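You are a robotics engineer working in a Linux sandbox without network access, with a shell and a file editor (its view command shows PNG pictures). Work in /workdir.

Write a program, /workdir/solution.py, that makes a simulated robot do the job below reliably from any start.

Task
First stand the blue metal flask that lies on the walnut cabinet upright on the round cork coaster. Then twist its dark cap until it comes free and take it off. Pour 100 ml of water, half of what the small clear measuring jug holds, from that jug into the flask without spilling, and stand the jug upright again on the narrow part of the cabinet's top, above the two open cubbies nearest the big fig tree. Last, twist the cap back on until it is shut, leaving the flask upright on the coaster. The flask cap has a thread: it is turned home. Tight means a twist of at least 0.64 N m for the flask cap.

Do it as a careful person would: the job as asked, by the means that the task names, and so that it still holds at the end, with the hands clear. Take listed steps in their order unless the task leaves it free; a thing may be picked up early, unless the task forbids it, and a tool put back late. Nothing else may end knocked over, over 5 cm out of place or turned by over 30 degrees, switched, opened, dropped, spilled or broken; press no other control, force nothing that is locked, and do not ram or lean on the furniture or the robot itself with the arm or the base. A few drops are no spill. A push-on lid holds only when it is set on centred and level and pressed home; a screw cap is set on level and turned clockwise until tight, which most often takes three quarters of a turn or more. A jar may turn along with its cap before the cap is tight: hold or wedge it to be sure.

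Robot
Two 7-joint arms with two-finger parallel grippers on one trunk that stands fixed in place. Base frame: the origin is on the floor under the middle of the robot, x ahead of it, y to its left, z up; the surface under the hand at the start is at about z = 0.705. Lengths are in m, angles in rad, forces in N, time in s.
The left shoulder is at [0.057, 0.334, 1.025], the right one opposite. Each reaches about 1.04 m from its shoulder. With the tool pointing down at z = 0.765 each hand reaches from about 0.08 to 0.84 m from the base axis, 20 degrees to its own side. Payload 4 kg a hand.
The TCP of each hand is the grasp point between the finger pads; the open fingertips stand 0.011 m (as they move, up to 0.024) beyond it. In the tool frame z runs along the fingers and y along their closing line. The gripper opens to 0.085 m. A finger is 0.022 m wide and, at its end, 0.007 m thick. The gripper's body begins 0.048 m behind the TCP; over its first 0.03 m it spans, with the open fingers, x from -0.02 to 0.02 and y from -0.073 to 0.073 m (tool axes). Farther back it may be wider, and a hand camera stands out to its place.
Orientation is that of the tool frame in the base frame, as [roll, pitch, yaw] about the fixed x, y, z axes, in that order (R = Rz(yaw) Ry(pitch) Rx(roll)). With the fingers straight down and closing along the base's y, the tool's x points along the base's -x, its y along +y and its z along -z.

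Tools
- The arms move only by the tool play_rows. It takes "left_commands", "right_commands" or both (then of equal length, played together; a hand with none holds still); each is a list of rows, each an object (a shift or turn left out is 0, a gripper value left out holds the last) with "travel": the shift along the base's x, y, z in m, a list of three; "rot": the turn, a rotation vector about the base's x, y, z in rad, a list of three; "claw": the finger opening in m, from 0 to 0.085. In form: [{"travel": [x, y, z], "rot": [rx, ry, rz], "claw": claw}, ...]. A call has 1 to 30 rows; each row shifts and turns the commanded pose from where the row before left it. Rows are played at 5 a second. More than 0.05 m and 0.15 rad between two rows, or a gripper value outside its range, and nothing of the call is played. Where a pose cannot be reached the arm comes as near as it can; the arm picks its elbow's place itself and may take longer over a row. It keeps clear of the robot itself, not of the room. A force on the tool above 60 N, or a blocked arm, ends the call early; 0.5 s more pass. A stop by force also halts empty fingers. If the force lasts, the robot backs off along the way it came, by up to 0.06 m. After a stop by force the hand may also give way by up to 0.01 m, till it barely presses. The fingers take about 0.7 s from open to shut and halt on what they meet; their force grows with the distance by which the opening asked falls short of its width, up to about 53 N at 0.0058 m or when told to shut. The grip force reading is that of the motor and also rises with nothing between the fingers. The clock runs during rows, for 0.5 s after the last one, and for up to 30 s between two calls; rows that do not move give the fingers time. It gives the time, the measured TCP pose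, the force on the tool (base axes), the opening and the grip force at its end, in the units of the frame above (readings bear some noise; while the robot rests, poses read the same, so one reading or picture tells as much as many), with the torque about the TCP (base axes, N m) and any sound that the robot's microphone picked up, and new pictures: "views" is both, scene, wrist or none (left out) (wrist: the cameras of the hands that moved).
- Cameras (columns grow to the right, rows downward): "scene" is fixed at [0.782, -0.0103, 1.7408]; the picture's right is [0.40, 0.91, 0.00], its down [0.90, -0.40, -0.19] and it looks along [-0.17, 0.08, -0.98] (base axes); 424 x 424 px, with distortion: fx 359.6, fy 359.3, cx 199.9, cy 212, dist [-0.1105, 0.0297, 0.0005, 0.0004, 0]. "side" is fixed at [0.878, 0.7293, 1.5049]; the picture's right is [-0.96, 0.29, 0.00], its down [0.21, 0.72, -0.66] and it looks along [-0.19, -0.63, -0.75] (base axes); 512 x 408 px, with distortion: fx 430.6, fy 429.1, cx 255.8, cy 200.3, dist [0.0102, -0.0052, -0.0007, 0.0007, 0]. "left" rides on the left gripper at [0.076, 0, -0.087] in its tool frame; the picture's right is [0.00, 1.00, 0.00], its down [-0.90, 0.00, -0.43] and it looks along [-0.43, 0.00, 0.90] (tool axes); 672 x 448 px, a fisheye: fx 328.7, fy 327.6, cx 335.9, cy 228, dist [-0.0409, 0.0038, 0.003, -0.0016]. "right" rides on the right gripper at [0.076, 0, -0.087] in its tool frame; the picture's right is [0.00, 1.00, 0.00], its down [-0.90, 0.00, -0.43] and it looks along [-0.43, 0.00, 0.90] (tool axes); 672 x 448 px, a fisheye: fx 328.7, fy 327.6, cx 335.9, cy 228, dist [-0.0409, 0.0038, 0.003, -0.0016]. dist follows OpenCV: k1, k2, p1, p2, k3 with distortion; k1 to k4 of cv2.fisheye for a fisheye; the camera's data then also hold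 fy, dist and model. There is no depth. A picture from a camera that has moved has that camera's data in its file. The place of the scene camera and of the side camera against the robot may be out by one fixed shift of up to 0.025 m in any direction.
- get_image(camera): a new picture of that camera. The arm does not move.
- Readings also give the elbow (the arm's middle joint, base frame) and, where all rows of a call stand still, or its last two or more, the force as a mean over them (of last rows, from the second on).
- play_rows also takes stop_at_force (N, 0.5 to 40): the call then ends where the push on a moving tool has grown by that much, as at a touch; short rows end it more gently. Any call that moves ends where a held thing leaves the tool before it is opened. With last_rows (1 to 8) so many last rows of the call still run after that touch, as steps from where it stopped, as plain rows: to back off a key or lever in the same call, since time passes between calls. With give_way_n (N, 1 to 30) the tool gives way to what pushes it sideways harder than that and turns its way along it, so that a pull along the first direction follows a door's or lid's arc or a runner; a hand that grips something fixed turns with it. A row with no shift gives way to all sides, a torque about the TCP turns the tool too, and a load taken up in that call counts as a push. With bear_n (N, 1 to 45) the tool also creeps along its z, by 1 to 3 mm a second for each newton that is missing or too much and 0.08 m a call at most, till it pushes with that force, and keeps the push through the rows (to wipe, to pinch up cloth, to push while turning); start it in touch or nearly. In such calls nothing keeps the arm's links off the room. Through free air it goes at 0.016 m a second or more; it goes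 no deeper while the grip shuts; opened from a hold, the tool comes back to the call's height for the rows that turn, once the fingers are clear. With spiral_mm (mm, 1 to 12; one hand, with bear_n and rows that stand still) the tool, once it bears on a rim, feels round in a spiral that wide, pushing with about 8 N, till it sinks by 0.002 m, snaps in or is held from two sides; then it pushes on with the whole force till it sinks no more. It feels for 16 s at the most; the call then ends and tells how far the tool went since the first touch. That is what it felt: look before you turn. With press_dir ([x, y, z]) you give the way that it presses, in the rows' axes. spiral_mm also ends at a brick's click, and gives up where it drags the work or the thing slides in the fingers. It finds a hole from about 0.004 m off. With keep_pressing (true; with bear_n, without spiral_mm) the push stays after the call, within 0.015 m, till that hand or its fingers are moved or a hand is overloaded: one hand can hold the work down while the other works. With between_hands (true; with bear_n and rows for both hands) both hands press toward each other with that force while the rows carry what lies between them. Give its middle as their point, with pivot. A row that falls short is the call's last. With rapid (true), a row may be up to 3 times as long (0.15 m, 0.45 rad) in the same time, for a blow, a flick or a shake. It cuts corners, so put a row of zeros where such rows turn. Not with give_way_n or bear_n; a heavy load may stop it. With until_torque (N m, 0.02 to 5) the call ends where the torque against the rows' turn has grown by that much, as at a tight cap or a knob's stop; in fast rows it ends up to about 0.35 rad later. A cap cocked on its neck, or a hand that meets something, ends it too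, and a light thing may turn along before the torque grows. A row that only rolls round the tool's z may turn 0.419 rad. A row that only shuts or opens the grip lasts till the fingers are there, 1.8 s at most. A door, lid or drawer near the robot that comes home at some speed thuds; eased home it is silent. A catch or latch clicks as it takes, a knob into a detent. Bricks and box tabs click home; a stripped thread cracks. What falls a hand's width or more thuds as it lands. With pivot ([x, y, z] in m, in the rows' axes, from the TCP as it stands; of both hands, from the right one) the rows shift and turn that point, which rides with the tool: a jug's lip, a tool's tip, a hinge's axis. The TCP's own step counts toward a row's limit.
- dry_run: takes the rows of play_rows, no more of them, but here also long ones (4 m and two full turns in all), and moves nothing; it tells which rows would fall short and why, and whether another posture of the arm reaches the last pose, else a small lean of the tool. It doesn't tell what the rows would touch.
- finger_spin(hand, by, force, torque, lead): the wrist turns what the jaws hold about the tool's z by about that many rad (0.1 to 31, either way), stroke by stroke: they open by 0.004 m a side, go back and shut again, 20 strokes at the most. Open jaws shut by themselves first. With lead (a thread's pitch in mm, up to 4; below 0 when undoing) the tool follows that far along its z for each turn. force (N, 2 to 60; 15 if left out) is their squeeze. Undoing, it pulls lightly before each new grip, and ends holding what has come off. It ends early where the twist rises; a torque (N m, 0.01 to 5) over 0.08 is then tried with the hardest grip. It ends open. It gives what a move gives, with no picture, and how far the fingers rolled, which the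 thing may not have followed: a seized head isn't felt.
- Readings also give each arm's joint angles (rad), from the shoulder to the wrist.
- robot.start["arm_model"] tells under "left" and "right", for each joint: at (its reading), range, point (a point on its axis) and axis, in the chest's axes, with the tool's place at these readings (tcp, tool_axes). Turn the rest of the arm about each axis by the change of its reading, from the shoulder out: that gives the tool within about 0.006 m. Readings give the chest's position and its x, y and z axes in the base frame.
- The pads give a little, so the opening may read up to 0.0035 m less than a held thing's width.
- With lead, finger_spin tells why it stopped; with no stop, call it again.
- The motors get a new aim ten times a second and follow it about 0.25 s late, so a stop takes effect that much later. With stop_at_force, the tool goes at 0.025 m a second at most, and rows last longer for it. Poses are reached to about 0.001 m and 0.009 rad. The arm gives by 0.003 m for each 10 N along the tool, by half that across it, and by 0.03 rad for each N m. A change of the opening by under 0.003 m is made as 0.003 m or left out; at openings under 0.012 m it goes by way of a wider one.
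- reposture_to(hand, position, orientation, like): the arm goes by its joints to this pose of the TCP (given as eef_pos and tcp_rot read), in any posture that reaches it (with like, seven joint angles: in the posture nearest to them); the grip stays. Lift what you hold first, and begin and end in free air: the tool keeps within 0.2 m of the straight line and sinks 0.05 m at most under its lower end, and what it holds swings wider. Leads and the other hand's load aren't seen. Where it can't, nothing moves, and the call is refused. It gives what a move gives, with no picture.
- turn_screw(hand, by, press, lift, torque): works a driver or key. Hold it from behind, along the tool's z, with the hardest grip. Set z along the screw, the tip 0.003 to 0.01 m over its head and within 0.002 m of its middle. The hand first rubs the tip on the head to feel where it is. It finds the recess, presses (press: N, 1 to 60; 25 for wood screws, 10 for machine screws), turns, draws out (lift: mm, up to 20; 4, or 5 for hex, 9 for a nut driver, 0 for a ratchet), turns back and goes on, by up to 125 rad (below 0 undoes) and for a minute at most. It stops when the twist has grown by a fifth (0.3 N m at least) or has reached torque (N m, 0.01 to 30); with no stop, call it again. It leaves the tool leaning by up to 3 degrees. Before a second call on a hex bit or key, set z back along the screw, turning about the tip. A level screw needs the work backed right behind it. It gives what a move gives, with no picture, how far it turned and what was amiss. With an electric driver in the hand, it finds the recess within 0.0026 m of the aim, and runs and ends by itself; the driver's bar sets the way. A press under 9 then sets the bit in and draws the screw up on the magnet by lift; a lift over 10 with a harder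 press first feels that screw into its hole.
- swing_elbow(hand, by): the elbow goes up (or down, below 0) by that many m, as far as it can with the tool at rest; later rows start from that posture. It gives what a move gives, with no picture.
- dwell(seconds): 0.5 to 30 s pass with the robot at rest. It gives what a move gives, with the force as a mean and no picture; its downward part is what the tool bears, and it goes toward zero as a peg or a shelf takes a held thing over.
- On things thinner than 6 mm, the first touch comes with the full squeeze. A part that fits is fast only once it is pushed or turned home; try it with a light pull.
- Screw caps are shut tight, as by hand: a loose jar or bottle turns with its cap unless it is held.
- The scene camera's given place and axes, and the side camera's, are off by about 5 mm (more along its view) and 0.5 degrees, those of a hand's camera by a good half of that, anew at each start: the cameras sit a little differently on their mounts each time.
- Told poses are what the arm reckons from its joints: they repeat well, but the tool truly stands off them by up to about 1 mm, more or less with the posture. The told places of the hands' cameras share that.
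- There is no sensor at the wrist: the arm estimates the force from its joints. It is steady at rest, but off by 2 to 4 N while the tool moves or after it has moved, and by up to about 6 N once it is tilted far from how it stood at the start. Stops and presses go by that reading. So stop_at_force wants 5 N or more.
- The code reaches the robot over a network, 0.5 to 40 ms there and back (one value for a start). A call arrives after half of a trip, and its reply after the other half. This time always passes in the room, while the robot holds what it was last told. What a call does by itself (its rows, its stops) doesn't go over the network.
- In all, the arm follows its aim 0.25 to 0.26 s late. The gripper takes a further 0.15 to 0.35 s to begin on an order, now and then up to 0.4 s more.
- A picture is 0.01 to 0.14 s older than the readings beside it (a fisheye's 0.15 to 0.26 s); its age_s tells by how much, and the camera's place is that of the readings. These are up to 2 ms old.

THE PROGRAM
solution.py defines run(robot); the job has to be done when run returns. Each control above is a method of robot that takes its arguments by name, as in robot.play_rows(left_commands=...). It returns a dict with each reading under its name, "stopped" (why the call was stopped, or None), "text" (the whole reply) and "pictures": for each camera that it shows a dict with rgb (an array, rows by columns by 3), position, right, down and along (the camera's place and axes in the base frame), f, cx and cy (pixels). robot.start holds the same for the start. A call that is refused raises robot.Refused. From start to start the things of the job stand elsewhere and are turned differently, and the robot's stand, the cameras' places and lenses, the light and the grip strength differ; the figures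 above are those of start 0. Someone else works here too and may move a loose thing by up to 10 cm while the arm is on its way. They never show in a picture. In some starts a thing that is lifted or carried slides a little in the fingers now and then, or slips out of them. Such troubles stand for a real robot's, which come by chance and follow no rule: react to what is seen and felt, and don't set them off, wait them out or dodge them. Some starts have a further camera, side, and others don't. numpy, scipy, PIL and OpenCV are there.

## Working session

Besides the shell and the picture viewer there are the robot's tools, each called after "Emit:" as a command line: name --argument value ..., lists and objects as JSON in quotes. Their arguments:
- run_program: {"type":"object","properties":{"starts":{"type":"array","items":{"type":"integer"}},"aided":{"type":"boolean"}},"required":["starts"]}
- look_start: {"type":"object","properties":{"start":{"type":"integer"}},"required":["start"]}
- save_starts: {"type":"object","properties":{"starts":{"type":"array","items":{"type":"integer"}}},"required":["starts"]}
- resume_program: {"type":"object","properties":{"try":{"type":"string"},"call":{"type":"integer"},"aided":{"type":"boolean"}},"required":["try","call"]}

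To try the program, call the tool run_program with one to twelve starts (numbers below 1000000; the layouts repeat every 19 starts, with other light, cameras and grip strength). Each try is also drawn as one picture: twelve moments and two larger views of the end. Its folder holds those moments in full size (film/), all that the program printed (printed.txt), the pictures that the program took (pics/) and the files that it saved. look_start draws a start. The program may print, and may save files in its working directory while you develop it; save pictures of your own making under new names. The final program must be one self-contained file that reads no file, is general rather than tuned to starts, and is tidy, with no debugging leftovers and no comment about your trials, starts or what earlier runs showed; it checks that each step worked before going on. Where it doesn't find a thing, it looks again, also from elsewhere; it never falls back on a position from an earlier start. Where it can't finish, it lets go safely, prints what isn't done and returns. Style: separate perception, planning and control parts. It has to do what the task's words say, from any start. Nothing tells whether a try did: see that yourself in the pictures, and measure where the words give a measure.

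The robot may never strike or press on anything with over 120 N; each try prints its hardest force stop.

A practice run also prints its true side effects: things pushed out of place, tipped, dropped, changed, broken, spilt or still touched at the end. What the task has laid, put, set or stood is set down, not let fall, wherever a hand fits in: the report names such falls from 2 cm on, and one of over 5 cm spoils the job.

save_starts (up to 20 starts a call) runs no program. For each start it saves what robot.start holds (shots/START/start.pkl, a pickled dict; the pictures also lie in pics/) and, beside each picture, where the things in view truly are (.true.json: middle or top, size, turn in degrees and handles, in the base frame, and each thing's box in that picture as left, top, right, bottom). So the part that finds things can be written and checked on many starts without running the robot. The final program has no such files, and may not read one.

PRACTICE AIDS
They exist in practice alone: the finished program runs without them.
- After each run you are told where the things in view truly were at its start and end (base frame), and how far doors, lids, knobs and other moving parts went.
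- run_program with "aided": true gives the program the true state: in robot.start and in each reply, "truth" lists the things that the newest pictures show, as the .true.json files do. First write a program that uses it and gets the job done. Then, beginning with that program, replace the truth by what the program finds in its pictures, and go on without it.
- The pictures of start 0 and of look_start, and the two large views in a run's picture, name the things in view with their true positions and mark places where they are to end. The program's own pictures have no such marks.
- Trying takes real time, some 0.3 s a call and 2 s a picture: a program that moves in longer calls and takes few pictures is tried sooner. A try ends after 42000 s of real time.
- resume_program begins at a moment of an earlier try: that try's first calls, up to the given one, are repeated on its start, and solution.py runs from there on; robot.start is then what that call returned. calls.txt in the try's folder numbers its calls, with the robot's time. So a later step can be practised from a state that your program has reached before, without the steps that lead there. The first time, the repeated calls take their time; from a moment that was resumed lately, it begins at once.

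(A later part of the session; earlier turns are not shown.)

```bash
cd /workdir && cat src/30_plan.py
```

```text
# ----------------------------------------------------------------------------------------------
# Planning: kinematics, clearance and the choice of postures
# ----------------------------------------------------------------------------------------------

class Chain:
    """Kinematics of one arm, on stacks of postures."""

    SWIVELS = rad([0, -25, 25, -50, 50, -75, 75])

    def __init__(self, start, hand):
        model = start["arm_model"][hand]
        axes, origin = np.array(start["chest axes"], float).T, np.array(start["chest position"], float)
        self.at = np.array(model["at"])
        self.low, self.high = np.array(model["range"]).T
        self.points = np.array(model["point"]) @ axes.T + origin
        self.axes = unit(np.array(model["axis"]) @ axes.T)
        tool_axes = Rotation.from_matrix(axes @ np.array(model["tool_axes"]).T).as_matrix()
        self.tool = pose(axes @ np.array(model["tcp"]) + origin, tool_axes)
        self.cross = np.array([np.cross(np.eye(3), a) for a in self.axes])
        tool, points, straight = (x[0] for x in self.forward(np.zeros((1, 7))))
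        self.straight_tool, self.signs = tool[:3, :3], np.sign(straight[::2, 2])
        self.shoulder = np.array([*points[0, :2], points[1, 2]])
        self.inward = -np.sign(self.shoulder[1])
        self.upper, self.fore, self.wrist = np.diff([*points[1::2, 2], tool[2, 3]])

    def forward(self, q):
        """Tool poses, and a point on and the direction of each joint's axis."""
        angles, n = q - self.at, len(q)
        R, t = np.tile(np.eye(3), (n, 1, 1)), np.zeros((n, 3))
        points, axes = np.empty((n, 7, 3)), np.empty((n, 7, 3))
        for i, K in enumerate(self.cross):
            points[:, i], axes[:, i] = R @ self.points[i] + t, R @ self.axes[i]
            a = angles[:, i, None, None]
            R = R @ (np.eye(3) + np.sin(a) * K + (1 - np.cos(a)) * (K @ K))
            t = points[:, i] - R @ self.points[i]
        T = np.tile(np.eye(4), (n, 1, 1))
        T[:, :3, :3], T[:, :3, 3] = R, t
        return T @ self.tool, points, axes

    def solve(self, q, goals, rounds=3):
        """Least joint motion toward the goals, as the robot makes it; also the miss and the joints' places."""
        for k in range(rounds + 1):
            T, points, axes = self.forward(q)
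            E = goals[..., :3, :3] @ np.swapaxes(T[:, :3, :3], 1, 2)
            spin = 0.5 * np.stack([E[:, 2, 1] - E[:, 1, 2], E[:, 0, 2] - E[:, 2, 0], E[:, 1, 0] - E[:, 0, 1]], 1)
            error = np.concatenate([goals[..., :3, 3] - T[:, :3, 3], 0.3 * spin], 1)
            if k == rounds:
                return q, np.linalg.norm(error, axis=1) + (np.trace(E, axis1=1, axis2=2) < 1), points
            Jt = np.concatenate([np.cross(axes, T[:, None, :3, 3] - points), 0.3 * axes], 2)
            step = (Jt @ np.linalg.solve(np.swapaxes(Jt, 1, 2) @ Jt + 2e-5 * np.eye(6), error[..., None]))[..., 0]
            step *= np.minimum(1, 0.4 / np.maximum(np.abs(step).max(1, keepdims=True), 1e-9))
            q = np.clip(q + step, self.low, self.high)

    def stretch(self, T):
        """Distance from the shoulder to the wrist."""
        return np.linalg.norm(T[..., :3, 3] - self.wrist * T[..., :3, 2] - self.shoulder, axis=-1)

    def postures(self, T):
        """Postures that reach a pose: several places of the elbow, with either set of the wrist."""
        line = T[:3, 3] - self.wrist * T[:3, 2] - self.shoulder
        span = np.clip(np.linalg.norm(line), 0.15, self.upper + self.fore - 1e-3)
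        line = unit(line)
        side = unit(np.cross(UP, line))
        along = (self.upper ** 2 - self.fore ** 2 + span ** 2) / (2 * span)
        found = []
        for swivel in self.SWIVELS:
            out = np.cos(swivel) * np.cross(line, side) + np.sin(swivel) * side
            elbow = along * line + np.sqrt(self.upper ** 2 - along ** 2) * out
            a1, q2 = bearing(elbow), np.arccos(elbow[2] / self.upper)
            R = turn(z=a1) @ turn(y=q2)
            fore = R.T @ unit(span * line - elbow)
            a3, q4 = bearing(fore), np.arccos(np.clip(fore[2], -1, 1))
            M = (R @ turn(z=a3) @ turn(y=q4)).T @ T[:3, :3] @ self.straight_tool.T
            for flip in (1, -1):
                a5, a7 = bearing(flip * M[:2, 2]), np.arctan2(flip * M[2, 1], -flip * M[2, 0])
                q1, q3, q5, q7 = self.signs * [a1, a3, a5, a7]
                found.append([q1, q2, q3, q4, q5, flip * np.arccos(np.clip(M[2, 2], -1, 1)), q7])
        q, miss, _ = self.solve(np.clip(found, self.low, self.high), T, 5)
        return q[miss < 1e-3]

    def crossing(self, joints):
        """How far the elbow stands out toward the other arm."""
        side = unit(np.cross(UP, joints[:, 5] - self.shoulder))
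        return self.inward * ((joints[:, 3] - self.shoulder) * side).sum(1) - 0.05

    def slack(self, q):
        """Angle left to the nearest joint stop."""
        return np.minimum(q - self.low, self.high - q).min(-1)


def balls(centres, radius):
    centres = np.atleast_2d(np.asarray(centres, float))
    return np.column_stack([centres, np.broadcast_to(radius, len(centres))])


def moved_balls(T, shape):
    return balls(apply(T, shape[:, :3]), shape[:, 3])


def hand_shape(opening):
    """Balls that cover the hand, in the tool frame."""
    y, out = opening / 2, 0.013 * (1 - (opening / FULL_OPEN) ** 2)
    paired = [(0, y + 0.004, out + 0.003, 0.012), (0, y + 0.010, out - 0.025, 0.016),
              (0, 0.7 * y + 0.027, -0.050, 0.019), (0, 0.3 * y + 0.035, -0.085, 0.019), (0.050, 0.024, -0.153, 0.029)]
    single = [(0, 0, -0.075, 0.026), (0, 0, -0.125, 0.040), (0, 0, -0.165, 0.040), (0, 0, -0.21, 0.040),
              (0, 0, -0.26, 0.042), (0.079, 0, -0.100, 0.023), (-0.042, 0, -0.105, 0.025)]
    return np.array(single + [(x, s * y, z, r) for x, y, z, r in paired for s in (1, -1)])


def arm_balls(joints):
    """Centres and radii of balls along the upper arm and the forearm."""
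    shoulder, elbow, wrist = (joints[..., i, None, :] for i in (1, 3, 5))
    f, g = np.linspace(0.2, 1, 6)[:, None], np.linspace(0.2, 1, 5)[:, None]
    centres = np.concatenate([shoulder + f * (elbow - shoulder), elbow + g * (wrist - elbow)], -2)
    return centres, np.array([0.055] * 5 + [0.068] + [0.05] * 4 + [0.06])


def arm_bodies(chain, postures, opening, load=None):
    """Balls that cover a whole arm with its hand and load, in one posture or in several."""
    tools, joints, _ = chain.forward(np.atleast_2d(postures))
    riding = hand_shape(opening) if load is None else np.concatenate([hand_shape(opening), load])
    return np.concatenate([part for T, j in zip(tools, joints) for part in (balls(*arm_balls(j)), moved_balls(T, riding))])


SHAPES = {
    "flask": balls([(0, 0, z) for z in np.linspace(0.02, FLASK_H - 0.02, 7)], 0.039),
    "cap": balls(np.concatenate([ring(0.02, z, around(6)) for z in (0.012, CAP_H - 0.012)]), 0.016),
    "jug": balls(np.concatenate([ring(jug_radius(z) - 0.010, z, around(12)) for z in np.linspace(0.011, 0.137, 6)]
                                + [[(HANDLE_X, 0, z) for z in (0.04, 0.065, 0.09, 0.115)]]
                                + [[(-0.078, 0, 0.127), (0.060, 0, 0.136)]]), 0.012),
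}


def posts_of(world):
    """What stands or lies on the top, as upright posts: x, y, radius and the height of the upper end."""
    posts = list(world.cabinet.clutter)
    if world.flask is not None and lean(world.flask) > rad(45):
        posts += [(*apply(world.flask, (0, 0, z))[:2], 0.036, TOP_Z + 2 * FLASK_R) for z in np.linspace(0.02, 0.2, 7)]
    elif world.flask is not None:
        x, y, z = world.flask[:3, 3]
        posts += [(x, y, FLASK_R, z + (FLASK_H if world.capped else SHOULDER_H)), (x, y, NECK_R, z + MOUTH_H)]
    if world.cap is not None:
        posts += [(*world.cap[:2, 3], FLASK_R, TOP_Z + CAP_H)]
    if world.jug is not None:
        parts = [(0.0, JUG_RIM_R, JUG_H), (0.045, 0.027, JUG_H), (-0.07, 0.013, 0.137), (-0.089, 0.014, 0.137)]
        posts += [(*apply(world.jug, (x, 0, 0))[:2], r, TOP_Z + h) for x, r, h in parts]
    return np.array(posts)


class Room:
    """What a moving arm has to stay clear of: the wall, the top, the things on it and the other arm."""

    def __init__(self, world, bodies=None):
        self.cabinet, self.posts, self.bodies = world.cabinet, posts_of(world), bodies
        self.wall = world.cabinet.HALF_DEPTH

    def clearance(self, centres, radii, above_top=True):
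        """Least gap of each set of balls (..., n, 3)."""
        free = self.wall - (centres - self.cabinet.origin) @ self.cabinet.back
        if above_top:
            free = np.minimum(free, centres[..., 2] - TOP_Z + 0.008)
        x, y, radius, top = self.posts.T
        out, over = np.hypot(centres[..., :1] - x, centres[..., 1:2] - y) - radius, centres[..., 2:] - top
        free = np.minimum(free, np.where((out > 0) & (over > 0), np.hypot(out, over), np.maximum(out, over)).min(-1))
        if self.bodies is not None:
            c = self.bodies[:, :3]
            squares = (centres ** 2).sum(-1)[..., None] - 2 * centres @ c.T + (c ** 2).sum(-1)
            free = np.minimum(free, (np.sqrt(np.maximum(squares, 0)) - self.bodies[:, 3]).min(-1))
        return (free - radii).min(-1)

    def arm_clearance(self, joints):
        return self.clearance(*arm_balls(joints)) - 0.015


class Leg:
    """A stretch of tool poses, with the balls that ride on the tool and the room they move in.

    The hand and the load may have rooms of their own, which leave out what they are meant to come close to.
    An escape may begin closer to things than a route otherwise may, as long as it comes no closer.
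    """

    def __init__(self, keys, room, opening, load=None, hand_room=None, load_room=None, aloft=True, escape=False):
        self.keys, self.opening, self.load, self.aloft, self.escape = list(keys), opening, load, aloft, escape
        self.room, self.hand_room, self.load_room = room, hand_room or room, load_room or room

    def reversed(self):
        back = copy.copy(self)
        back.keys = self.keys[::-1]
        return back

    def tool_clearance(self, poses):
        parts = [(hand_shape(self.opening), self.hand_room, True), (self.load, self.load_room, self.aloft)]
        gaps = [room.clearance(apply(poses, shape[:, :3]), shape[:, 3], aloft) for shape, room, aloft in parts
                if shape is not None]
        return min(g.min() + self.escape * np.clip(0.013 - g[0], 0, 0.015) for g in gaps)


class Route:
    """Legs that one arm goes through without a change of posture, and how well it can."""

    MIN_GAP, GOOD_GAP, MIN_SLACK, GOOD_SLACK = 0.010, 0.04, 0.08, 0.3

    def __init__(self, legs, cost=0.0, least_bend=0.0, **details):
        self.legs, self.cost, self.least_bend = legs, cost, least_bend
        self.__dict__.update(details)
        self.postures = self.score = self.away = None

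    @property
    def start(self):
        return self.legs[0].keys[0]

    def after(self, leg, **details):
        self.legs = [leg, *self.legs]
        self.__dict__.update(details)
        return self

    def reversed(self):
        back = copy.copy(self)
        back.legs, back.postures = [leg.reversed() for leg in self.legs[::-1]], self.postures[::-1]
        return back

    def rate(self, chain, starts=None, near=None):
        """Picks the best first posture, out of the given ones or of all; False if none gets through."""
        spare = chain.upper + chain.fore - max(chain.stretch(np.array(leg.keys)).max() for leg in self.legs)
        if spare < 0.003:
            return False
        tool_gap, paths = self.GOOD_GAP, []
        for leg in self.legs:
            paths.append(densify(leg.keys, 0.035, 0.16))
            tool_gap = min(tool_gap, leg.tool_clearance(paths[-1]))
            if tool_gap < self.MIN_GAP:
                return False
        q = chain.postures(self.start) if starts is None else np.atleast_2d(starts)
        if not len(q):
            return False
        trace, gaps, fits = [q], [self.legs[0].room.arm_clearance(chain.forward(q)[1])], np.ones(len(q), bool)
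        crossing = np.zeros(len(q))
        for leg, path in zip(self.legs, paths):
            for T in path:
                q, miss, joints = chain.solve(q, T)
                fits &= (miss < 1.5e-3) & (np.abs(q - trace[-1]).max(1) < 0.6)
                if not fits.any():
                    return False
                crossing = np.maximum(crossing, chain.crossing(joints))
                trace.append(q)
                gaps.append(leg.room.arm_clearance(joints))
        trace, gaps = np.array(trace), np.array(gaps)
        slacks, jumps, bend = chain.slack(trace), np.abs(np.diff(trace, axis=0)).max(2), np.abs(trace[..., 5]).min(0)
        begun = starts is not None
        fits &= gaps.min(0) > np.minimum(self.MIN_GAP, gaps[0] - 0.003 if begun else 1)
        fits &= slacks.min(0) > np.minimum(self.MIN_SLACK, slacks[0] - 0.01 if begun else 1)
        fits &= bend >= self.least_bend
        if not fits.any():
            return False
        score = ((tool_gap + np.minimum(gaps.min(0), self.GOOD_GAP)) / self.GOOD_GAP + min(spare / 0.03, 1)
                 + np.minimum(slacks.min(0) / self.GOOD_SLACK, 1) - np.maximum(0.4 - bend, 0) - 3 * crossing
                 - 0.05 * (jumps + 5 * np.maximum(jumps - 0.3, 0)).sum(0))
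        away = np.zeros(len(q)) if near is None else 0.08 * np.abs(trace[0] - near).sum(1)
        k = np.argmax(np.where(fits, score - away, -np.inf))
        self.postures, self.score, self.away = trace[:, k], score[k] - self.cost, away[k]
        return True


def best_routes(chain, routes, starts=None, near=None, enough=6):
    """The first few routes that can be gone, best first; the routes come in order of preference."""
    good = list(itertools.islice((r for r in routes if r.rate(chain, starts, near)), enough))
    return sorted(good, key=lambda route: route.away - route.score)
```

```bash
cd /workdir && cat src/35_moves.py
```

```text
# ----------------------------------------------------------------------------------------------
# Planning: grips, and the routes for each part of the job
# ----------------------------------------------------------------------------------------------

class Grip:
    """How a hand takes a thing: the tool's pose in the thing's frame, the opening before, and the width held."""

    def __init__(self, thing, tool, opening, width, cost=0.0, from_above=False):
        self.thing, self.tool, self.opening, self.width = thing, tool, opening, width
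        self.cost, self.from_above = cost, from_above

    @property
    def load(self):
        return moved_balls(inverse(self.tool), SHAPES[self.thing])

    def before(self, T):
        return shifted(T, 0.07 * UP) if self.from_above else backed(T, 0.10)

    def slid_to(self, tool):
        return Grip(self.thing, tool, self.opening, self.width, self.cost, self.from_above)


def spread(step, limit):
    """Angles about zero, the smallest first."""
    return rad(sorted(range(-limit, limit + 1, step), key=abs))


def round_grips(thing, height, pitches):
    return [Grip(thing, pose(height * UP, facing(0, rad(pitch))), FULL_OPEN, 2 * FLASK_R, 0.1 * rank)
            for rank, pitch in enumerate(pitches)]


def handle_grip(yaw, pitch, height, opening, width, cost):
    return Grip("jug", backed(pose((HANDLE_X, 0, height), facing(rad(yaw), rad(pitch))), 0.006), opening, width, cost)


def rim_grip(angle, side, pitch):
    on_wall = pose((jug_radius(0.128), 0, 0.134), turn(y=rad(5)) @ facing(side * np.pi / 2, rad(pitch)))
    return Grip("jug", pose(R=turn(z=rad(angle))) @ on_wall, 0.04, 0.007, 0.3 + (60 - pitch) / 50, from_above=True)


STAND_GRIPS = round_grips("flask", 0.14, (20, 30, 10, 40, 0))
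HOLD_GRIPS = round_grips("flask", 0.06, (12, 22, 32))
CAP_GRIPS = round_grips("cap", CAP_H - 0.016, (35, 45, 30, 60))
POUR_GRIPS = [handle_grip(yaw, pitch, 0.085, 0.032, 0.010, 0.1 * rank)
              for rank, pitch in enumerate((20, 10, 30)) for yaw in (-90, 90)]
JUG_GRIPS = ([handle_grip(0, pitch, 0.10, 0.05, 0.021, 0.0) for pitch in (30, 15, 50)] + POUR_GRIPS
             + [rim_grip(sign * angle, side, pitch) for pitch in (60, 50, 75) for angle in range(50, 151, 20)
                for sign in (1, -1) for side in (1, -1)])

POUR_READY, POUR_STEEPEST = rad(55), rad(82)


def cap_seat(flask):
    return flask @ pose((FLASK_H - CAP_H) * UP)


def pouring_pose(flask, azimuth, tilt):
    """The jug at this tilt: its lip closes in on the mouth, and stays over it once water can run."""
    tilts = (0, rad(40), POUR_READY)
    short, above = np.interp(tilt, tilts, (0.075, 0.035, 0.008)), np.interp(tilt, tilts, (0.045, 0.035, 0.020))
    R = turn(z=azimuth) @ turn(y=tilt)
    return pose(flask[:3, 3] + (MOUTH_H + above) * UP - short * level(azimuth) - R @ JUG_LIP, R)


class Planner:
    """Routes for one arm in a given world, past the given bodies of the other arm."""

    def __init__(self, chain, world, bodies=None):
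        self.chain, self.world, self.bodies = chain, world, bodies

    def room(self, **changes):
        return Room(self.world.but(**changes), self.bodies)

    def heading(self, point):
        return bearing(point - self.chain.shoulder)

    def feasible(self, *legs):
        return Route(legs).rate(self.chain)

    def reach(self, grip, place):
        T = place @ grip.tool
        return Leg([grip.before(T), T], self.room(**{grip.thing: place}), grip.opening,
                   hand_room=self.room(**{grip.thing: None}))

    def leave(self, grip, place):
        return self.reach(grip, place).reversed()

    def carry(self, grip, places, aloft=False):
        """A thing that stands right at the wall may be lifted along it."""
        room, load_room, cabinet = self.room(**{grip.thing: None}), self.room(**{grip.thing: None}), self.world.cabinet
        from_top = places[0][2, 3] < TOP_Z + 0.04 and len(places) > 1
        if from_top:
            shape = moved_balls(places[0], SHAPES[grip.thing])
            load_room.wall = max(room.wall, ((shape[:, :3] - cabinet.origin) @ cabinet.back + shape[:, 3]).max() + 0.013)
        return Leg([P @ grip.tool for P in places], room, grip.width, grip.load, None, load_room, aloft, from_top)

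    def upright_ways(self, A, B):
        """Places of a thing on its way from A to B: straight, by a detour toward the arm, or over everything."""
        low = max(A[2, 3], B[2, 3], TOP_Z + 0.05)
        off_wall = -0.01 * self.world.cabinet.back * (A[2, 3] < TOP_Z + 0.02)
        a, b = shifted(at_height(A, low), off_wall), at_height(B, low)
        middle = between(a, b, [0.5])[0]
        yield 0.0, [A, a, b, B]
        for detour in (0.10, 0.20):
            yield detour, [A, a, shifted(middle, -detour * level(self.heading(middle[:3, 3]))), b, B]
        yield 0.4, [A, a, at_height(a, TOP_Z + 0.28), at_height(B, TOP_Z + 0.28), B]

    def turned_places(self, grip, foot, step, limit):
        """Upright places at this foot, by how far they turn the hand from the arm's own heading."""
        for offset in spread(step, limit):
            yield abs(offset), standing(foot, self.heading(foot) + offset - bearing(grip.tool[:3, 2]))

    def looks(self, target, distance, dips, outward, opening, load):
        """Poses whose camera looks at the target from this distance, about this steeply."""
        rolls = (0, np.pi) if load is None else (0,)
        for offset, (rank, dip), roll in itertools.product(spread(20, 40), enumerate(rad(dips)), rolls):
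            R = facing(self.heading(target) + self.chain.inward * outward + offset, dip - np.cos(roll) * CAMERA_DIP, roll)
            T = pose(target - R @ (CAMERA_AT + distance * CAMERA_ALONG), R)
            yield Route([Leg([T], self.room(), opening, load)], (0.3 + 2 * outward) * abs(offset) + 0.2 * rank)

    def stand_ups(self, grip, start):
        """Legs that take the held flask from wherever it is onto the coaster, and the hand away from it."""
        T = start @ grip.tool
        for (turned, goal), height, long_way in itertools.product(
                self.turned_places(grip, self.world.coaster, 15, 45), (0.25, 0.33), (False, True)):
            swing = sweep(at_height(T, TOP_Z + height), at_height(goal @ grip.tool, TOP_Z + height), long_way)
            places = [key @ inverse(grip.tool) for key in swing]
            yield Route([self.carry(grip, [start, places[0]]), self.carry(grip, places, aloft=True),
                         self.carry(grip, [places[-1], goal]), self.leave(grip, goal)],
                        grip.cost + 0.3 * turned, grip=grip, goal=goal)

    def flask_moves(self):
        """Take the flask, lying or standing, and stand it on the coaster."""
        flask = self.world.flask
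        lying = lean(flask) > rad(45)
        for grip in STAND_GRIPS:
            for place in [flask] if lying else [P for _, P in self.turned_places(grip, flask[:3, 3], 20, 40)]:
                take = self.reach(grip, place)
                if self.feasible(take):
                    for route in best_routes(self.chain, (r.after(take) for r in self.stand_ups(grip, place)), enough=3):
                        yield route

    def holds(self, station=None):
        """Take the standing flask low on its body; with a station, also carry it there."""
        for grip in HOLD_GRIPS:
            for turned, place in self.turned_places(grip, self.world.flask[:3, 3], 15, 60):
                take = self.reach(grip, place)
                if station is None:
                    yield Route([take], grip.cost + 0.2 * turned, grip=grip, place=place, goal=place)
                elif self.feasible(take):
                    yield from (r.after(take, place=place) for r in self.puts(grip, place, [station], False))

    def twists(self, grips):
        """Strokes about the flask's axis from one turn of the hand to another, and the cap's way off its seat."""
        flask, bare = self.world.flask, self.room(flask=None)
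        opened = self.room(capped=False)
        heading = self.heading(flask[:3, 3])
        for width, grip, middle in itertools.product(rad([90, 70, 50, 35, 25]), grips, spread(10, 60)):
            yaws = heading + middle + width * np.linspace(-0.5, 0.5, 5)
            keys = [cap_seat(standing(flask[:3, 3], yaw)) @ grip.tool for yaw in yaws]
            lifted = [shifted(key, 0.05 * UP) for key in keys[::-1]]
            away = shifted(lifted[-1], -0.10 * level(yaws[0]))
            yield Route([Leg([grip.before(keys[0])] + keys, self.room(), FULL_OPEN, hand_room=bare),
                         Leg([keys[-1], lifted[0]], opened, grip.width, grip.load, bare, bare),
                         Leg([*lifted, away], opened, grip.width, grip.load)],
                        grip.cost + (np.pi / 2 - width) + 0.2 * abs(middle), 0.25, grip=grip, yaws=(yaws[0], yaws[-1]))

    def cap_takes(self, grips):
        """Take the cap from where it stands on the top."""
        for grip in grips:
            for turned, place in self.turned_places(grip, self.world.cap[:3, 3], 20, 60):
                yield Route([self.reach(grip, place), self.carry(grip, [place, shifted(place, 0.1 * UP)])],
                            grip.cost + 0.2 * turned, grip=grip)

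    def cap_puts(self, grip):
        """Stand the held cap on the top, handy for this arm and out of the way."""
        handy = self.chain.shoulder + 0.66 * level(self.heading(self.world.coaster) - self.chain.inward * rad(25))
        spots = [spot for spot in self.free_spots("cap", 0.06) if np.linalg.norm(spot - self.world.coaster) > 0.2]
        for spot in sorted(spots, key=lambda spot: np.linalg.norm((spot - handy)[:2])):
            for turned, goal in self.turned_places(grip, spot, 30, 30):
                yield Route([self.carry(grip, [shifted(goal, 0.1 * UP), goal]), self.leave(grip, goal)],
                            0.2 * turned, grip=grip, goal=goal)

    def tilt(self, grip, azimuth):
        places = [pouring_pose(self.world.flask, azimuth, tilt) for tilt in (0, rad(40), POUR_READY, POUR_STEEPEST)]
        return Leg([P @ grip.tool for P in places], self.room(jug=None), grip.width, grip.load,
                   load_room=self.room(jug=None, flask=None))

    def tilts(self, grip, start):
        """Bring the held jug to the flask and tip it."""
        for turned, place in self.turned_places(grip, self.world.flask[:3, 3], 12, 72):
            azimuth = bearing(place[:3, 0])
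            tilt = self.tilt(grip, azimuth)
            if self.feasible(tilt):
                for detour, way in self.upright_ways(start, pouring_pose(self.world.flask, azimuth, 0)):
                    yield Route([self.carry(grip, way), tilt], grip.cost + detour + 0.1 * turned,
                                grip=grip, azimuth=azimuth)

    def pours(self):
        """Take the jug where it stands and pour from it."""
        for grip in POUR_GRIPS:
            take = self.reach(grip, self.world.jug)
            if self.feasible(take):
                yield from best_routes(self.chain, (r.after(take) for r in self.tilts(grip, self.world.jug)), enough=4)

    def puts(self, grip, start, goals, leave=True):
        """Stand the held thing on one of these goals: whole poses, or spots where any turn will do."""
        for rank, spot in enumerate(goals):
            for turned, goal in [(0.0, spot)] if spot.ndim == 2 else self.turned_places(grip, spot, 15, 60):
                end = self.leave(grip, goal)
                if self.feasible(self.carry(grip, [goal]), end):
                    for detour, way in self.upright_ways(start, goal):
                        yield Route([self.carry(grip, way)] + [end] * leave,
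                                    grip.cost + detour + 0.2 * turned + 0.03 * rank, grip=grip, goal=goal)

    def free_spots(self, thing, margin, narrow_only=False):
        """Spots on the top where this thing would stand well clear of all else."""
        spots = self.world.cabinet.spots(margin, narrow_only)
        radius = JUG_RIM_R if thing == "jug" else FLASK_R
        gaps = self.room(**{thing: None}).clearance((spots + 0.03 * UP)[:, None], radius, False)
        return spots[(gaps > 0.04) & (np.linalg.norm(spots - self.world.coaster, axis=1) > COASTER_R + radius + 0.05)]

    def stagings(self, pourer):
        """Move the jug to a place and a turn from which the pourer can take it by the handle and pour."""
        jug = self.world.jug
        takes = best_routes(self.chain, (Route([self.reach(g, jug)], g.cost, grip=g) for g in JUG_GRIPS), enough=12)
        handy = pourer.chain.shoulder + 0.68 * level(pourer.heading(self.world.coaster) - pourer.chain.inward * rad(22))
        spots = sorted(self.free_spots("jug", 0.085), key=lambda spot: np.linalg.norm((spot - handy)[:2]))
        for foot, side in itertools.product(spots[:40:4], POUR_GRIPS[:2]):
            for turned, goal in pourer.turned_places(side, foot, 25, 75):
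                moves = (Route([take.legs[0], self.carry(take.grip, way), self.leave(take.grip, goal)],
                               take.cost + detour + 0.2 * turned, grip=take.grip, goal=goal)
                         for take in takes[:6] if self.feasible(self.leave(take.grip, goal))
                         for detour, way in self.upright_ways(jug, goal))
                for move in best_routes(self.chain, moves, enough=3)[:1]:
                    pour = next(Planner(pourer.chain, pourer.world.but(jug=goal), pourer.bodies).pours(), None)
                    if pour:
                        move.score += pour.score
                        yield move

    def outlets(self, q, T, opening, load):
        """Straight ways from a pose into freer air: where each ends, and the posture there."""
        yield T, q
        for back, up in ((0.03, 0.12), (0.12, 0.08), (0.10, 0.22)):
            end = shifted(T, up * UP - back * level(self.heading(T[:3, 3])))
            way = Route([Leg([T, end], self.room(), opening, load, escape=True)])
            if way.rate(self.chain, q):
                yield end, way.postures[-1]

    def transit(self, q, T, route, opening, load):
        """A way from the posture q and pose T to the route's start: poses, then postures (or none), then poses."""
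        room = self.room()
        pairs = list(itertools.product(self.outlets(q, T, opening, load), self.outlets(route.postures[0], route.start, opening, load)))
        pairs.sort(key=lambda pair: gap(T, pair[0][0])[0] + gap(route.start, pair[1][0])[0])
        for long_way, ((A, _), (B, _)) in itertools.product((False, True), pairs):
            keys = [T, *sweep(A, B, long_way), route.start]
            whole = Route([Leg(keys, room, opening, load, escape=True), *route.legs], route.cost)
            if whole.rate(self.chain, q) and whole.score > route.score - 0.7:
                return keys, None, None
        for lift, ((A, a), (B, b)) in itertools.product((0.0, 0.3), pairs):
            raised = lift * np.eye(7)[1]
            stops = [a, a - raised, b - raised, b] if lift else [a, b]
            tools, joints, _ = self.chain.forward(np.concatenate([np.linspace(*ends, 25) for ends in zip(stops, stops[1:])]))
            leg, arm_gaps = Leg([], room, opening, load), room.arm_clearance(joints)
            needed = np.clip(min(leg.tool_clearance(tools[[0, -1]]), *arm_gaps[[0, -1]]) - 0.008, 0.02, 0.045)
            if min(leg.tool_clearance(tools), arm_gaps.min()) > needed:
                return [T, A], stops, [B, route.start]
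        return None
```

```bash
cd /workdir && cat src/40_control.py src/50_job.py
```

```text
# ----------------------------------------------------------------------------------------------
# Control: moving the arms and checking that they got there
# ----------------------------------------------------------------------------------------------

class Trouble(Exception):
    """A step did not work."""


class Lost(Trouble):
    """The held thing is no longer in the hand."""


# Paces: the largest shift (m) and turn (rad) of one row.
FREE, LOADED, LEVEL, NEAR, CREEP = (0.045, 0.14), (0.03, 0.12), (0.02, 0.08), (0.012, 0.06), (0.003, 0.03)


def paced(keys, pace):
    """Poses for rows through the keys, easing in and out of each bend."""
    poses, run = [], [keys[0]]
    for A, B, C in zip(keys, keys[1:], [*keys[2:], None]):
        run.append(B)
        if C is None or np.linalg.norm(B[:3, 3] - A[:3, 3] - (C[:3, 3] - B[:3, 3])) > 0.005:
            ends = np.cumsum([0] + [max(np.divide(gap(*pair), pace)) + 1e-9 for pair in zip(run, run[1:])])
            if ends[-1] > 0.02:
                weights = np.minimum(1, 0.4 * (1 + np.arange(int(np.ceil(ends[-1] + 1.6)))))
                weights = np.minimum(weights, weights[::-1])
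                for s in np.cumsum(weights) / weights.sum() * ends[-1]:
                    i = min(np.searchsorted(ends, s), len(ends) - 1) - 1
                    poses.extend(between(run[i], run[i + 1], [(s - ends[i]) / (ends[i + 1] - ends[i])]))
            run = [B]
    return poses


class Arm:
    """One arm: its readings, the pose it was last told, and what it holds."""

    def __init__(self, robot, hand, arms):
        self.robot, self.hand, self.arms = robot, hand, arms
        self.chain = Chain(robot.start, hand)
        self.read(robot.start)
        self.aim, self.grip = self.pose, None

    def read(self, reply):
        def reading(name):
            return np.array(reply[f"{self.hand}_{name}"], float)
        self.pose = pose(reading("eef_pos"), Rotation.from_euler("xyz", reading("tcp_rot")).as_matrix())
        self.q, self.force, self.moment = reading("joint angles"), reading("force"), reading("moment")
        self.opening = float(reading("opening"))

    def call(self, control, **arguments):
        reply = getattr(self.robot, control)(**arguments)
        for arm in self.arms.values():
            arm.read(reply)
        return reply["stopped"]

    @property
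    def load(self):
        return self.grip and self.grip.load

    @property
    def held(self):
        """Pose of the held thing."""
        return self.pose @ inverse(self.grip.tool)

    @property
    def busy(self):
        """Whether the hand holds something that it cannot simply take aside."""
        return self.grip is not None and self.grip.thing != "cap"

    def holds(self, grip):
        return 0.6 * grip.width - 0.002 < self.opening < grip.width + 0.007

    def play(self, poses, **options):
        """One row to each pose; tells why the robot stopped, if it did."""
        for k in range(0, len(poses), 30):
            part = [self.aim, *poses[k:k + 30]]
            rows = [{"travel": (B[:3, 3] - A[:3, 3]).tolist(), "rot": rotation_between(A, B).tolist()}
                    for A, B in zip(part, part[1:])]
            stopped = self.call("play_rows", **{self.hand + "_commands": rows}, **options)
            self.aim = self.pose if stopped else part[-1]
            if self.grip and not self.holds(self.grip):
                thing, self.grip = self.grip.thing, None
                raise Lost(f"the {thing} slipped out of the {self.hand} hand")
            if stopped:
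                return stopped
        return None

    def move(self, keys, pace):
        """Goes through the keys and makes sure of the last."""
        stopped = self.play(paced([self.aim, *keys], pace))
        distance, angle = gap(self.pose, keys[-1])
        if not stopped and (distance > 0.004 or angle > 0.04) and distance < 0.04:
            self.aim = self.pose
            stopped = self.play(paced([self.aim, keys[-1]], NEAR))
            distance, angle = gap(self.pose, keys[-1])
        if stopped or distance > 0.008 or angle > 0.06:
            self.aim = self.pose
            raise Trouble(f"the {self.hand} hand did not get where it should: {stopped or 'out of reach'}")

    def reposture(self, stops, goal):
        """Goes by the joints through these postures, in pieces short enough to keep to the checked path."""
        postures = [q for a, b in zip(stops, stops[1:])
                    for q in np.linspace(a, b, 2 + int(np.abs(b - a).max() / 1.6))[1:]]
        for q, T in zip(postures, [*self.chain.forward(np.array(postures))[0][:-1], goal]):
            try:
                stopped = self.call("reposture_to", hand=self.hand, position=T[:3, 3].tolist(), like=q.tolist(),
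                                    orientation=Rotation.from_matrix(T[:3, :3]).as_euler("xyz").tolist())
            except self.robot.Refused as refusal:
                stopped = str(refusal)
            self.aim = self.pose if stopped else T
            if stopped:
                raise Trouble(f"the {self.hand} arm could not change its posture: {stopped}")

    def claw(self, opening):
        if abs(opening - self.opening) > 0.002:
            self.call("play_rows", **{self.hand + "_commands": [{"claw": opening}]})

    def close(self, grip):
        """Shuts the fingers; True if they hold something of the right width."""
        self.claw(0.0)
        self.grip = grip if self.holds(grip) else None
        return self.grip is not None

    def release(self):
        grip, self.grip = self.grip, None
        self.claw(grip.opening)

    def wait(self, seconds):
        self.call("dwell", seconds=seconds)

    def strokes(self, foot, grip, yaws, rise, pace):
        """Rows that turn the hand about an upright axis from one yaw to another, rising on the way."""
        count = max(2, int(np.ceil(abs(yaws[1] - yaws[0]) / pace)))
        return [cap_seat(standing(foot + f * rise * UP, yaws[0] + f * (yaws[1] - yaws[0]))) @ grip.tool
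                for f in np.arange(1, count + 1) / count]
# ----------------------------------------------------------------------------------------------
# The job
# ----------------------------------------------------------------------------------------------

POUR_ML = 100.0
LEAD = 0.004 / (2 * np.pi)
TIGHT_NM = 1.1


def best(routes, count=6):
    return max(itertools.islice(routes, count), key=lambda route: route.score, default=None)


class Job:
    def __init__(self, robot):
        self.robot, self.arms = robot, {}
        self.arms.update({hand: Arm(robot, hand, self.arms) for hand in HANDS})
        self.eyes = Eyes(robot, self.arms)
        self.world = self.worker = self.twister = None
        self.undone = ["stand the flask on the coaster", "take off its cap", "pour 100 ml into it",
                       "stand the jug on the narrow top", "shut the flask"]

    def run(self):
        self.survey()
        self.share_out()
        for step in (self.stand_flask, self.open_flask, self.pour, self.put_jug_away, self.shut_flask):
            self.attempt(step)
            self.undone.pop(0)

    def attempt(self, step, tries=3):
        for left in reversed(range(tries)):
            try:
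                return step()
            except Trouble as trouble:
                print(f"{step.__name__}: {trouble}")
                if not left:
                    raise

    # Moving about and looking

    def partner(self, arm):
        return self.arms[other(arm.hand)]

    def planner(self, arm, past_partner=False):
        """Plans leave out the other arm, which makes way, unless it is at work or they are to go past it."""
        partner = self.partner(arm)
        if not past_partner and not partner.busy:
            return Planner(arm.chain, self.world)
        carried = partner.load if partner.grip and partner.grip.thing != "flask" else None
        return Planner(arm.chain, self.world, arm_bodies(partner.chain, partner.q, partner.opening, carried))

    def make_way(self, arm, route):
        """Sends the other arm aside if this arm's route comes near it."""
        partner = self.partner(arm)
        if partner.busy:
            return
        swept = arm_bodies(arm.chain, route.postures[::3], FULL_OPEN, route.legs[-1].load)
        own = arm_bodies(partner.chain, partner.q, partner.opening, partner.load)
        if (np.linalg.norm(own[:, None, :3] - swept[:, :3], axis=2) - own[:, 3:] - swept[:, 3]).min() < 0.06:
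            self.stand_by(partner, swept)

    def travel(self, arm, routes, make_way=True):
        """Goes to the start of the first of these routes to which there is a way."""
        for route in routes:
            if make_way:
                self.make_way(arm, route)
            way = self.planner(arm, True).transit(arm.q, arm.aim, route, arm.opening, arm.load)
            if way:
                (out, postures, back), pace = way, LOADED if arm.grip else FREE
                arm.move(out, pace)
                if postures:
                    arm.reposture(postures, back[0])
                    arm.move(back, pace)
                return route
        raise Trouble(f"the {arm.hand} hand finds no way")

    def look_at(self, arm, target, distances, dips, outward=0.0, keep_off=None):
        planner = self.planner(arm, True)
        if keep_off is not None:
            planner.bodies = np.concatenate([planner.bodies, keep_off + [0, 0, 0, 0.05]])
        looks = itertools.chain(*(planner.looks(target, d, dips, outward, arm.opening, arm.load) for d in distances))
        self.travel(arm, best_routes(arm.chain, looks, near=arm.q, enough=10), False)

    def stand_by(self, arm, keep_off=None):
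        """Takes a hand out of the way, to where its camera sees the coaster and what stands on it."""
        reach = np.linalg.norm(self.world.coaster[:2] - arm.chain.shoulder[:2])
        distances = max(0.5, reach - 0.5) + np.array([0, 0.12, 0.25, 0.4])
        self.look_at(arm, self.world.coaster, distances, (48, 38, 58, 28), rad(45), keep_off)

    def refresh(self, thing, *arms):
        """Finds a thing anew: with these hands' cameras, else with all cameras, else from other places."""
        cameras = [arm.hand for arm in arms]
        found = self.eyes.locate(thing, self.world, cameras) if cameras else None
        free = [arm for arm in self.arms.values() if not arm.grip]
        for arm, left in [(None, 0), *itertools.product(free, (-0.2, 0.1, -0.45))]:
            if found is not None:
                break
            if arm:
                try:
                    self.look_at(arm, self.world.cabinet.point(0, left), (0.45, 0.6), (60, 45))
                except Trouble:
                    continue
            found = self.eyes.locate(thing, self.world, self.eyes.cameras)
        if found is None:
            raise Trouble(f"the {thing} is not to be seen")
        setattr(self.world, thing, found)
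        return found

    def take(self, arm, thing, plan):
        """Goes to a thing, looks again whether it is still there, and grips it; plan() offers the routes."""
        for _ in range(5):
            routes = plan()
            if not routes:
                raise Trouble(f"the {arm.hand} hand cannot reach the {thing}")
            route = self.travel(arm, routes)
            arm.claw(route.grip.opening)
            before = getattr(self.world, thing)
            now = self.refresh(thing, arm)
            distance, angle = gap(before, now)
            if distance > 0.015 or angle > rad(10):
                continue
            T = now @ inverse(before) @ route.legs[0].keys[-1]
            arm.move([route.grip.before(T), T], NEAR)
            if arm.close(route.grip):
                setattr(self.world, thing, None)
                return route
            arm.claw(route.grip.opening)
            arm.move([route.grip.before(T)], NEAR)
        raise Trouble(f"the {thing} could not be gripped")

    def onward(self, arm, routes, what):
        """The best of these routes from the posture that the arm is in."""
        route = best(best_routes(arm.chain, routes, arm.q))
        if route is None:
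            raise Trouble(f"there is no way to {what}")
        self.make_way(arm, route)
        return route

    def track(self, arm):
        """Measures how the held thing sits in the fingers."""
        seen = self.eyes.track(arm.grip.thing, self.world, arm)
        if seen is not None:
            arm.grip = arm.grip.slid_to(inverse(seen) @ arm.pose)
        return seen is not None

    def set_down(self, arm, goal, release=True):
        """Lowers the held thing, which hangs over its goal, until the top bears it."""
        self.track(arm)
        T = goal @ arm.grip.tool
        arm.move([shifted(T, 0.03 * UP), shifted(T, 0.008 * UP)], NEAR)
        arm.play(paced([arm.aim, shifted(T, -0.001 * UP)], CREEP))
        setattr(self.world, arm.grip.thing, goal if arm.grip.thing == "jug" else standing(goal[:3, 3]))
        if release:
            self.let_go(arm)

    def let_go(self, arm):
        grip = arm.grip
        arm.release()
        arm.move([grip.before(arm.aim)], NEAR)

    def carry_to(self, arm, route, release=True):
        """Follows a route whose first leg carries the held thing upright to its goal."""
        arm.move(route.legs[0].keys[1:-1], LEVEL)
        self.set_down(arm, route.goal, release)

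    # Survey, and who does what

    def survey(self):
        self.world = World(self.eyes.cabinet())
        for thing in ("coaster", "flask", "jug"):
            found = self.eyes.locate(thing, self.world, None)
            setattr(self.world, thing, found)
        for thing in ("coaster", "flask", "jug"):
            if getattr(self.world, thing) is None:
                self.refresh(thing)
        jug = self.world.jug[:3, 3]
        arm = min(self.arms.values(), key=lambda a: np.linalg.norm(a.chain.shoulder - jug))
        self.look_at(arm, jug + 0.08 * UP, (0.30, 0.38), (65, 55, 45))
        self.refresh("jug", arm)

    def twist_plans(self, world, worker, grips=CAP_GRIPS, elsewhere=True):
        """Ways for one hand to hold the flask, on the coaster if possible, each with the other hand's strokes."""
        holding, chain = Planner(worker.chain, world), self.partner(worker).chain
        stations = [None]
        if elsewhere:
            spots = holding.free_spots("flask", 0.07)
            spans = [np.linalg.norm((spots - c.shoulder)[:, :2], axis=1) for c in (worker.chain, chain)]
            stations += list(spots[np.argsort(np.maximum(*np.abs(np.array(spans) - 0.7)))[:8]])
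        for station in stations:
            plans = []
            for hold in best_routes(worker.chain, holding.holds(station), near=worker.q, enough=5):
                bodies = arm_bodies(worker.chain, hold.postures[-1], hold.grip.width)
                twist = best(best_routes(chain, Planner(chain, world.but(flask=hold.goal), bodies).twists(grips), enough=4))
                if twist:
                    hold.score, hold.twist = hold.score + twist.score, twist
                    plans.append(hold)
            if plans:
                return sorted(plans, key=lambda hold: -hold.score)
        return []

    def share_out(self):
        """Picks the worker, who holds the flask and pours, and clears the jug away first if that is needed."""
        stood = self.world.but(flask=standing(self.world.coaster))
        middle = self.world.coaster + self.world.jug[:3, 3]
        arms = sorted(self.arms.values(), key=lambda arm: np.linalg.norm(arm.chain.shoulder - middle / 2))
        for elsewhere, worker in itertools.product((False, True), arms):
            self.worker, self.twister = worker, self.partner(worker)
            pourer = Planner(worker.chain, stood.but(capped=False))
            if self.twist_plans(stood, worker, elsewhere=elsewhere) and (best(pourer.pours(), 1) or best(pourer.stagings(pourer), 1)):
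                return
            for arm in arms:
                for move in itertools.islice(Planner(arm.chain, self.world).stagings(pourer), 3):
                    if self.twist_plans(stood.but(jug=move.goal), worker, elsewhere=elsewhere):
                        return self.attempt(lambda: self.stage_jug(arm, pourer))
        raise Trouble("the things are out of reach")

    def stage_jug(self, arm, pourer):
        """Stands the jug where the worker can take it by the handle and pour."""
        def plan():
            return sorted(itertools.islice(self.planner(arm).stagings(pourer), 3), key=lambda route: -route.score)
        if not arm.grip:
            goal = self.take(arm, "jug", plan).goal
        self.carry_to(arm, self.onward(arm, self.planner(arm).puts(arm.grip, arm.held, [goal]), "move the jug"))

    # The steps

    def on_coaster(self):
        flask = self.world.flask
        return lean(flask) < rad(5) and np.linalg.norm((flask[:3, 3] - self.world.coaster)[:2]) < 0.012

    def stand_flask(self):
        options = [(best(Planner(arm.chain, self.world).flask_moves()), arm) for arm in self.arms.values()]
        options = [(route.score + 0.5 * (arm is self.twister), arm) for route, arm in options if route]
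        if not options:
            raise Trouble("the flask is out of reach")
        arm = max(options, key=lambda option: option[0])[1]
        self.stand_by(self.partner(arm))
        self.take(arm, "flask", lambda: sorted(itertools.islice(self.planner(arm).flask_moves(), 6), key=lambda r: -r.score))
        route = self.onward(arm, self.planner(arm).stand_ups(arm.grip, arm.held), "the coaster")
        arm.move([key for leg in route.legs[:2] for key in leg.keys[1:]], LOADED)
        coaster = self.refresh("coaster", self.partner(arm))
        route = self.onward(arm, self.planner(arm).puts(arm.grip, arm.held, [coaster]), "the coaster")
        self.carry_to(arm, route)
        self.refresh("flask", arm)
        if not self.on_coaster():
            raise Trouble("the flask does not stand on the coaster")

    def hold_flask(self, grips):
        """The worker grips the flask, and takes it to where the twister can work if that is not the coaster."""
        worker = self.worker
        route = self.take(worker, "flask", lambda: self.twist_plans(self.world, worker, grips))
        if len(route.legs) > 1:
            onward = self.planner(worker).puts(worker.grip, worker.held, [route.goal], False)
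            self.carry_to(worker, self.onward(worker, onward, "where both hands reach"), release=False)
        self.world.flask = standing(worker.held[:3, 3])

    def leave_flask(self):
        """The worker lets go of the flask on the coaster."""
        worker = self.worker
        if np.linalg.norm((self.world.flask[:3, 3] - self.world.coaster)[:2]) > 0.015:
            self.world.flask = None
            coaster = self.refresh("coaster", self.twister)
            self.carry_to(worker, self.onward(worker, self.planner(worker).puts(worker.grip, worker.held, [coaster]), "the coaster"))
        else:
            self.let_go(worker)
        self.refresh("flask", worker)

    def twist_routes(self, grips):
        return best_routes(self.twister.chain, self.planner(self.twister).twists(grips), near=self.twister.q)

    def cap_is_loose(self):
        """Pulls the cap a little: the other hand feels whether the flask comes along."""
        twister, worker = self.twister, self.worker
        rest, height, force = twister.aim, worker.pose[2, 3], twister.force[2]
        twister.play(paced([rest, shifted(rest, 0.007 * UP)], CREEP))
        print("pull", worker.pose[2, 3] - height, twister.force[2] - force, twister.pose[2, 3] - twister.aim[2, 3])
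        if worker.pose[2, 3] - height < 0.0008 and twister.force[2] - force > -5:
            return True
        twister.play(paced([twister.aim, rest], CREEP))
        return False

    def open_flask(self):
        twister = self.twister
        self.stand_by(twister)
        self.hold_flask(CAP_GRIPS)
        route = self.travel(twister, self.twist_routes(CAP_GRIPS))
        foot = self.refresh("flask", twister)[:3, 3]
        grip, (low, high), self.turned, tested = route.grip, route.yaws, 0.0, rad(90)
        twister.claw(FULL_OPEN)
        T = cap_seat(standing(foot, low)) @ grip.tool
        twister.move([grip.before(T), T], NEAR)
        while True:
            if self.turned > 8 * np.pi or not twister.close(grip):
                raise Trouble("the cap does not come off")
            rise = LEAD * (high - low)
            twister.play(twister.strokes(foot, grip, (low, high), rise, 0.13))
            self.turned += high - low
            foot = foot + rise * UP
            if self.turned - tested > rad(65):
                tested = self.turned
                if self.cap_is_loose():
                    break
            twister.release()
            twister.play(twister.strokes(foot, grip, (high, low), 0.0, 0.14))
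        print("turned", np.degrees(self.turned))
        self.world.capped = False
        twister.move([shifted(twister.aim, 0.045 * UP)], NEAR)
        twister.play(twister.strokes(foot + 0.05 * UP, grip, (high, low), 0.0, 0.14))
        twister.move([shifted(twister.aim, -0.10 * level(low))], LOADED)
        self.track(twister)
        self.leave_flask()
        route = self.travel(twister, best_routes(twister.chain, self.planner(twister).cap_puts(grip), near=twister.q))
        self.set_down(twister, route.goal)
        self.refresh("cap", twister)
        self.stand_by(twister)

    def pour(self):
        worker = self.worker
        self.refresh("jug")
        for _ in range(2):
            if not best(self.planner(worker).pours(), 1):
                self.stage_jug(worker, self.planner(worker))
        def plan():
            return sorted(self.planner(worker).pours(), key=lambda route: -route.score)
        self.take(worker, "jug", plan)
        worker.move([shifted(worker.aim, 0.03 * UP - 0.005 * self.world.cabinet.back)], NEAR)
        self.track(worker)
        route = self.onward(worker, self.planner(worker).tilts(worker.grip, worker.held), "pour")
        swept = arm_bodies(worker.chain, route.postures[::3], FULL_OPEN, worker.load)
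        mouth = apply(self.world.flask, MOUTH_H * UP)
        self.look_at(self.twister, mouth - 0.03 * level(route.azimuth), (0.28, 0.34, 0.42, 0.52), (50, 40, 60, 30), rad(35), swept)
        flask = self.refresh("flask", self.twister)
        worker.move(route.legs[0].keys[1:], LEVEL)
        self.track(worker)
        self.tip(flask, route.azimuth)

    def tip(self, flask, azimuth):
        worker = self.worker
        def keys(*tilts):
            return [pouring_pose(flask, azimuth, rad(tilt)) @ worker.grip.tool for tilt in tilts]
        worker.move(keys(0, 20, 40, 50), LEVEL)
        self.track(worker)
        worker.move(keys(40, 20, 0), LEVEL)

    def put_jug_away(self):
        worker, cabinet = self.worker, self.world.cabinet
        planner = self.planner(worker)
        spots = sorted(planner.free_spots("jug", 0.085, True), key=lambda spot: np.linalg.norm(spot - cabinet.point(-0.02, 0.08)))
        routes = best_routes(worker.chain, planner.puts(worker.grip, worker.held, spots), worker.q, enough=20)
        def leaves_room(route):
            return self.twist_plans(self.world.but(jug=route.goal, capped=True, cap=None), worker, elsewhere=False)
        route = next(filter(leaves_room, routes[::3]), best(routes))
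        if route is None:
            raise Trouble("there is no place for the jug")
        self.make_way(worker, route)
        self.carry_to(worker, route)
        self.refresh("jug", worker)

    def shut_flask(self):
        twister = self.twister
        self.refresh("cap")
        grips = [hold.twist.grip for hold in self.twist_plans(self.world.but(cap=None), self.worker)[:1]]
        self.take(twister, "cap", lambda: best_routes(twister.chain, self.planner(twister).cap_takes(grips), near=twister.q))
        twister.move([shifted(twister.aim, 0.1 * UP)], LEVEL)
        self.track(twister)
        self.hold_flask(grips)
        route = self.travel(twister, [route.reversed() for route in self.twist_routes([twister.grip])])
        foot = self.refresh("flask", twister)[:3, 3]
        self.track(twister)
        grip, (low, high) = twister.grip, route.yaws
        foot = foot + LEAD * self.turned * UP
        T = cap_seat(standing(foot, high)) @ grip.tool
        twister.move([cap_seat(standing(foot + 0.04 * UP, low)) @ grip.tool], LEVEL)
        twister.play(twister.strokes(foot + 0.04 * UP, grip, (low, high), 0.0, 0.14))
        twister.move([shifted(T, 0.022 * UP)], NEAR)
        stopped = twister.play(paced([twister.aim, shifted(T, -0.002 * UP)], CREEP), stop_at_force=10)
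        print("set on", stopped, twister.force, twister.pose[2, 3] - T[2, 3])
        self.world.capped = True
        turned = 0.0
        while True:
            drop = LEAD * (high - low)
            m0, w0 = twister.moment[2], self.worker.moment[2]
            stopped = twister.play(twister.strokes(foot - 0.001 * UP, grip, (high, low), -drop, 0.08), until_torque=TIGHT_NM)
            yaw = bearing(twister.pose[:3, 2])
            turned += wrap(high - yaw)
            print("stroke", stopped, np.degrees(turned), twister.moment[2] - m0, self.worker.moment[2] - w0, twister.force)
            foot = foot - drop * UP * (turned < self.turned)
            twister.release()
            if stopped or turned > 6 * np.pi:
                break
            twister.play(twister.strokes(foot, grip, (low, high), 0.0, 0.14))
            if not twister.close(grip):
                raise Trouble("the cap is not on the flask")
        twister.play(twister.strokes(foot, grip, (yaw, low), 0.0, 0.14))
        twister.move([grip.before(twister.aim)], NEAR)
        self.stand_by(twister)
        self.leave_flask()
        self.stand_by(self.worker)


def run(robot):
    job = Job(robot)
    try:
        job.run()
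    except Trouble as trouble:
        print(f"Stopped: {trouble}. Not done: {'; '.join(job.undone)}.")
```

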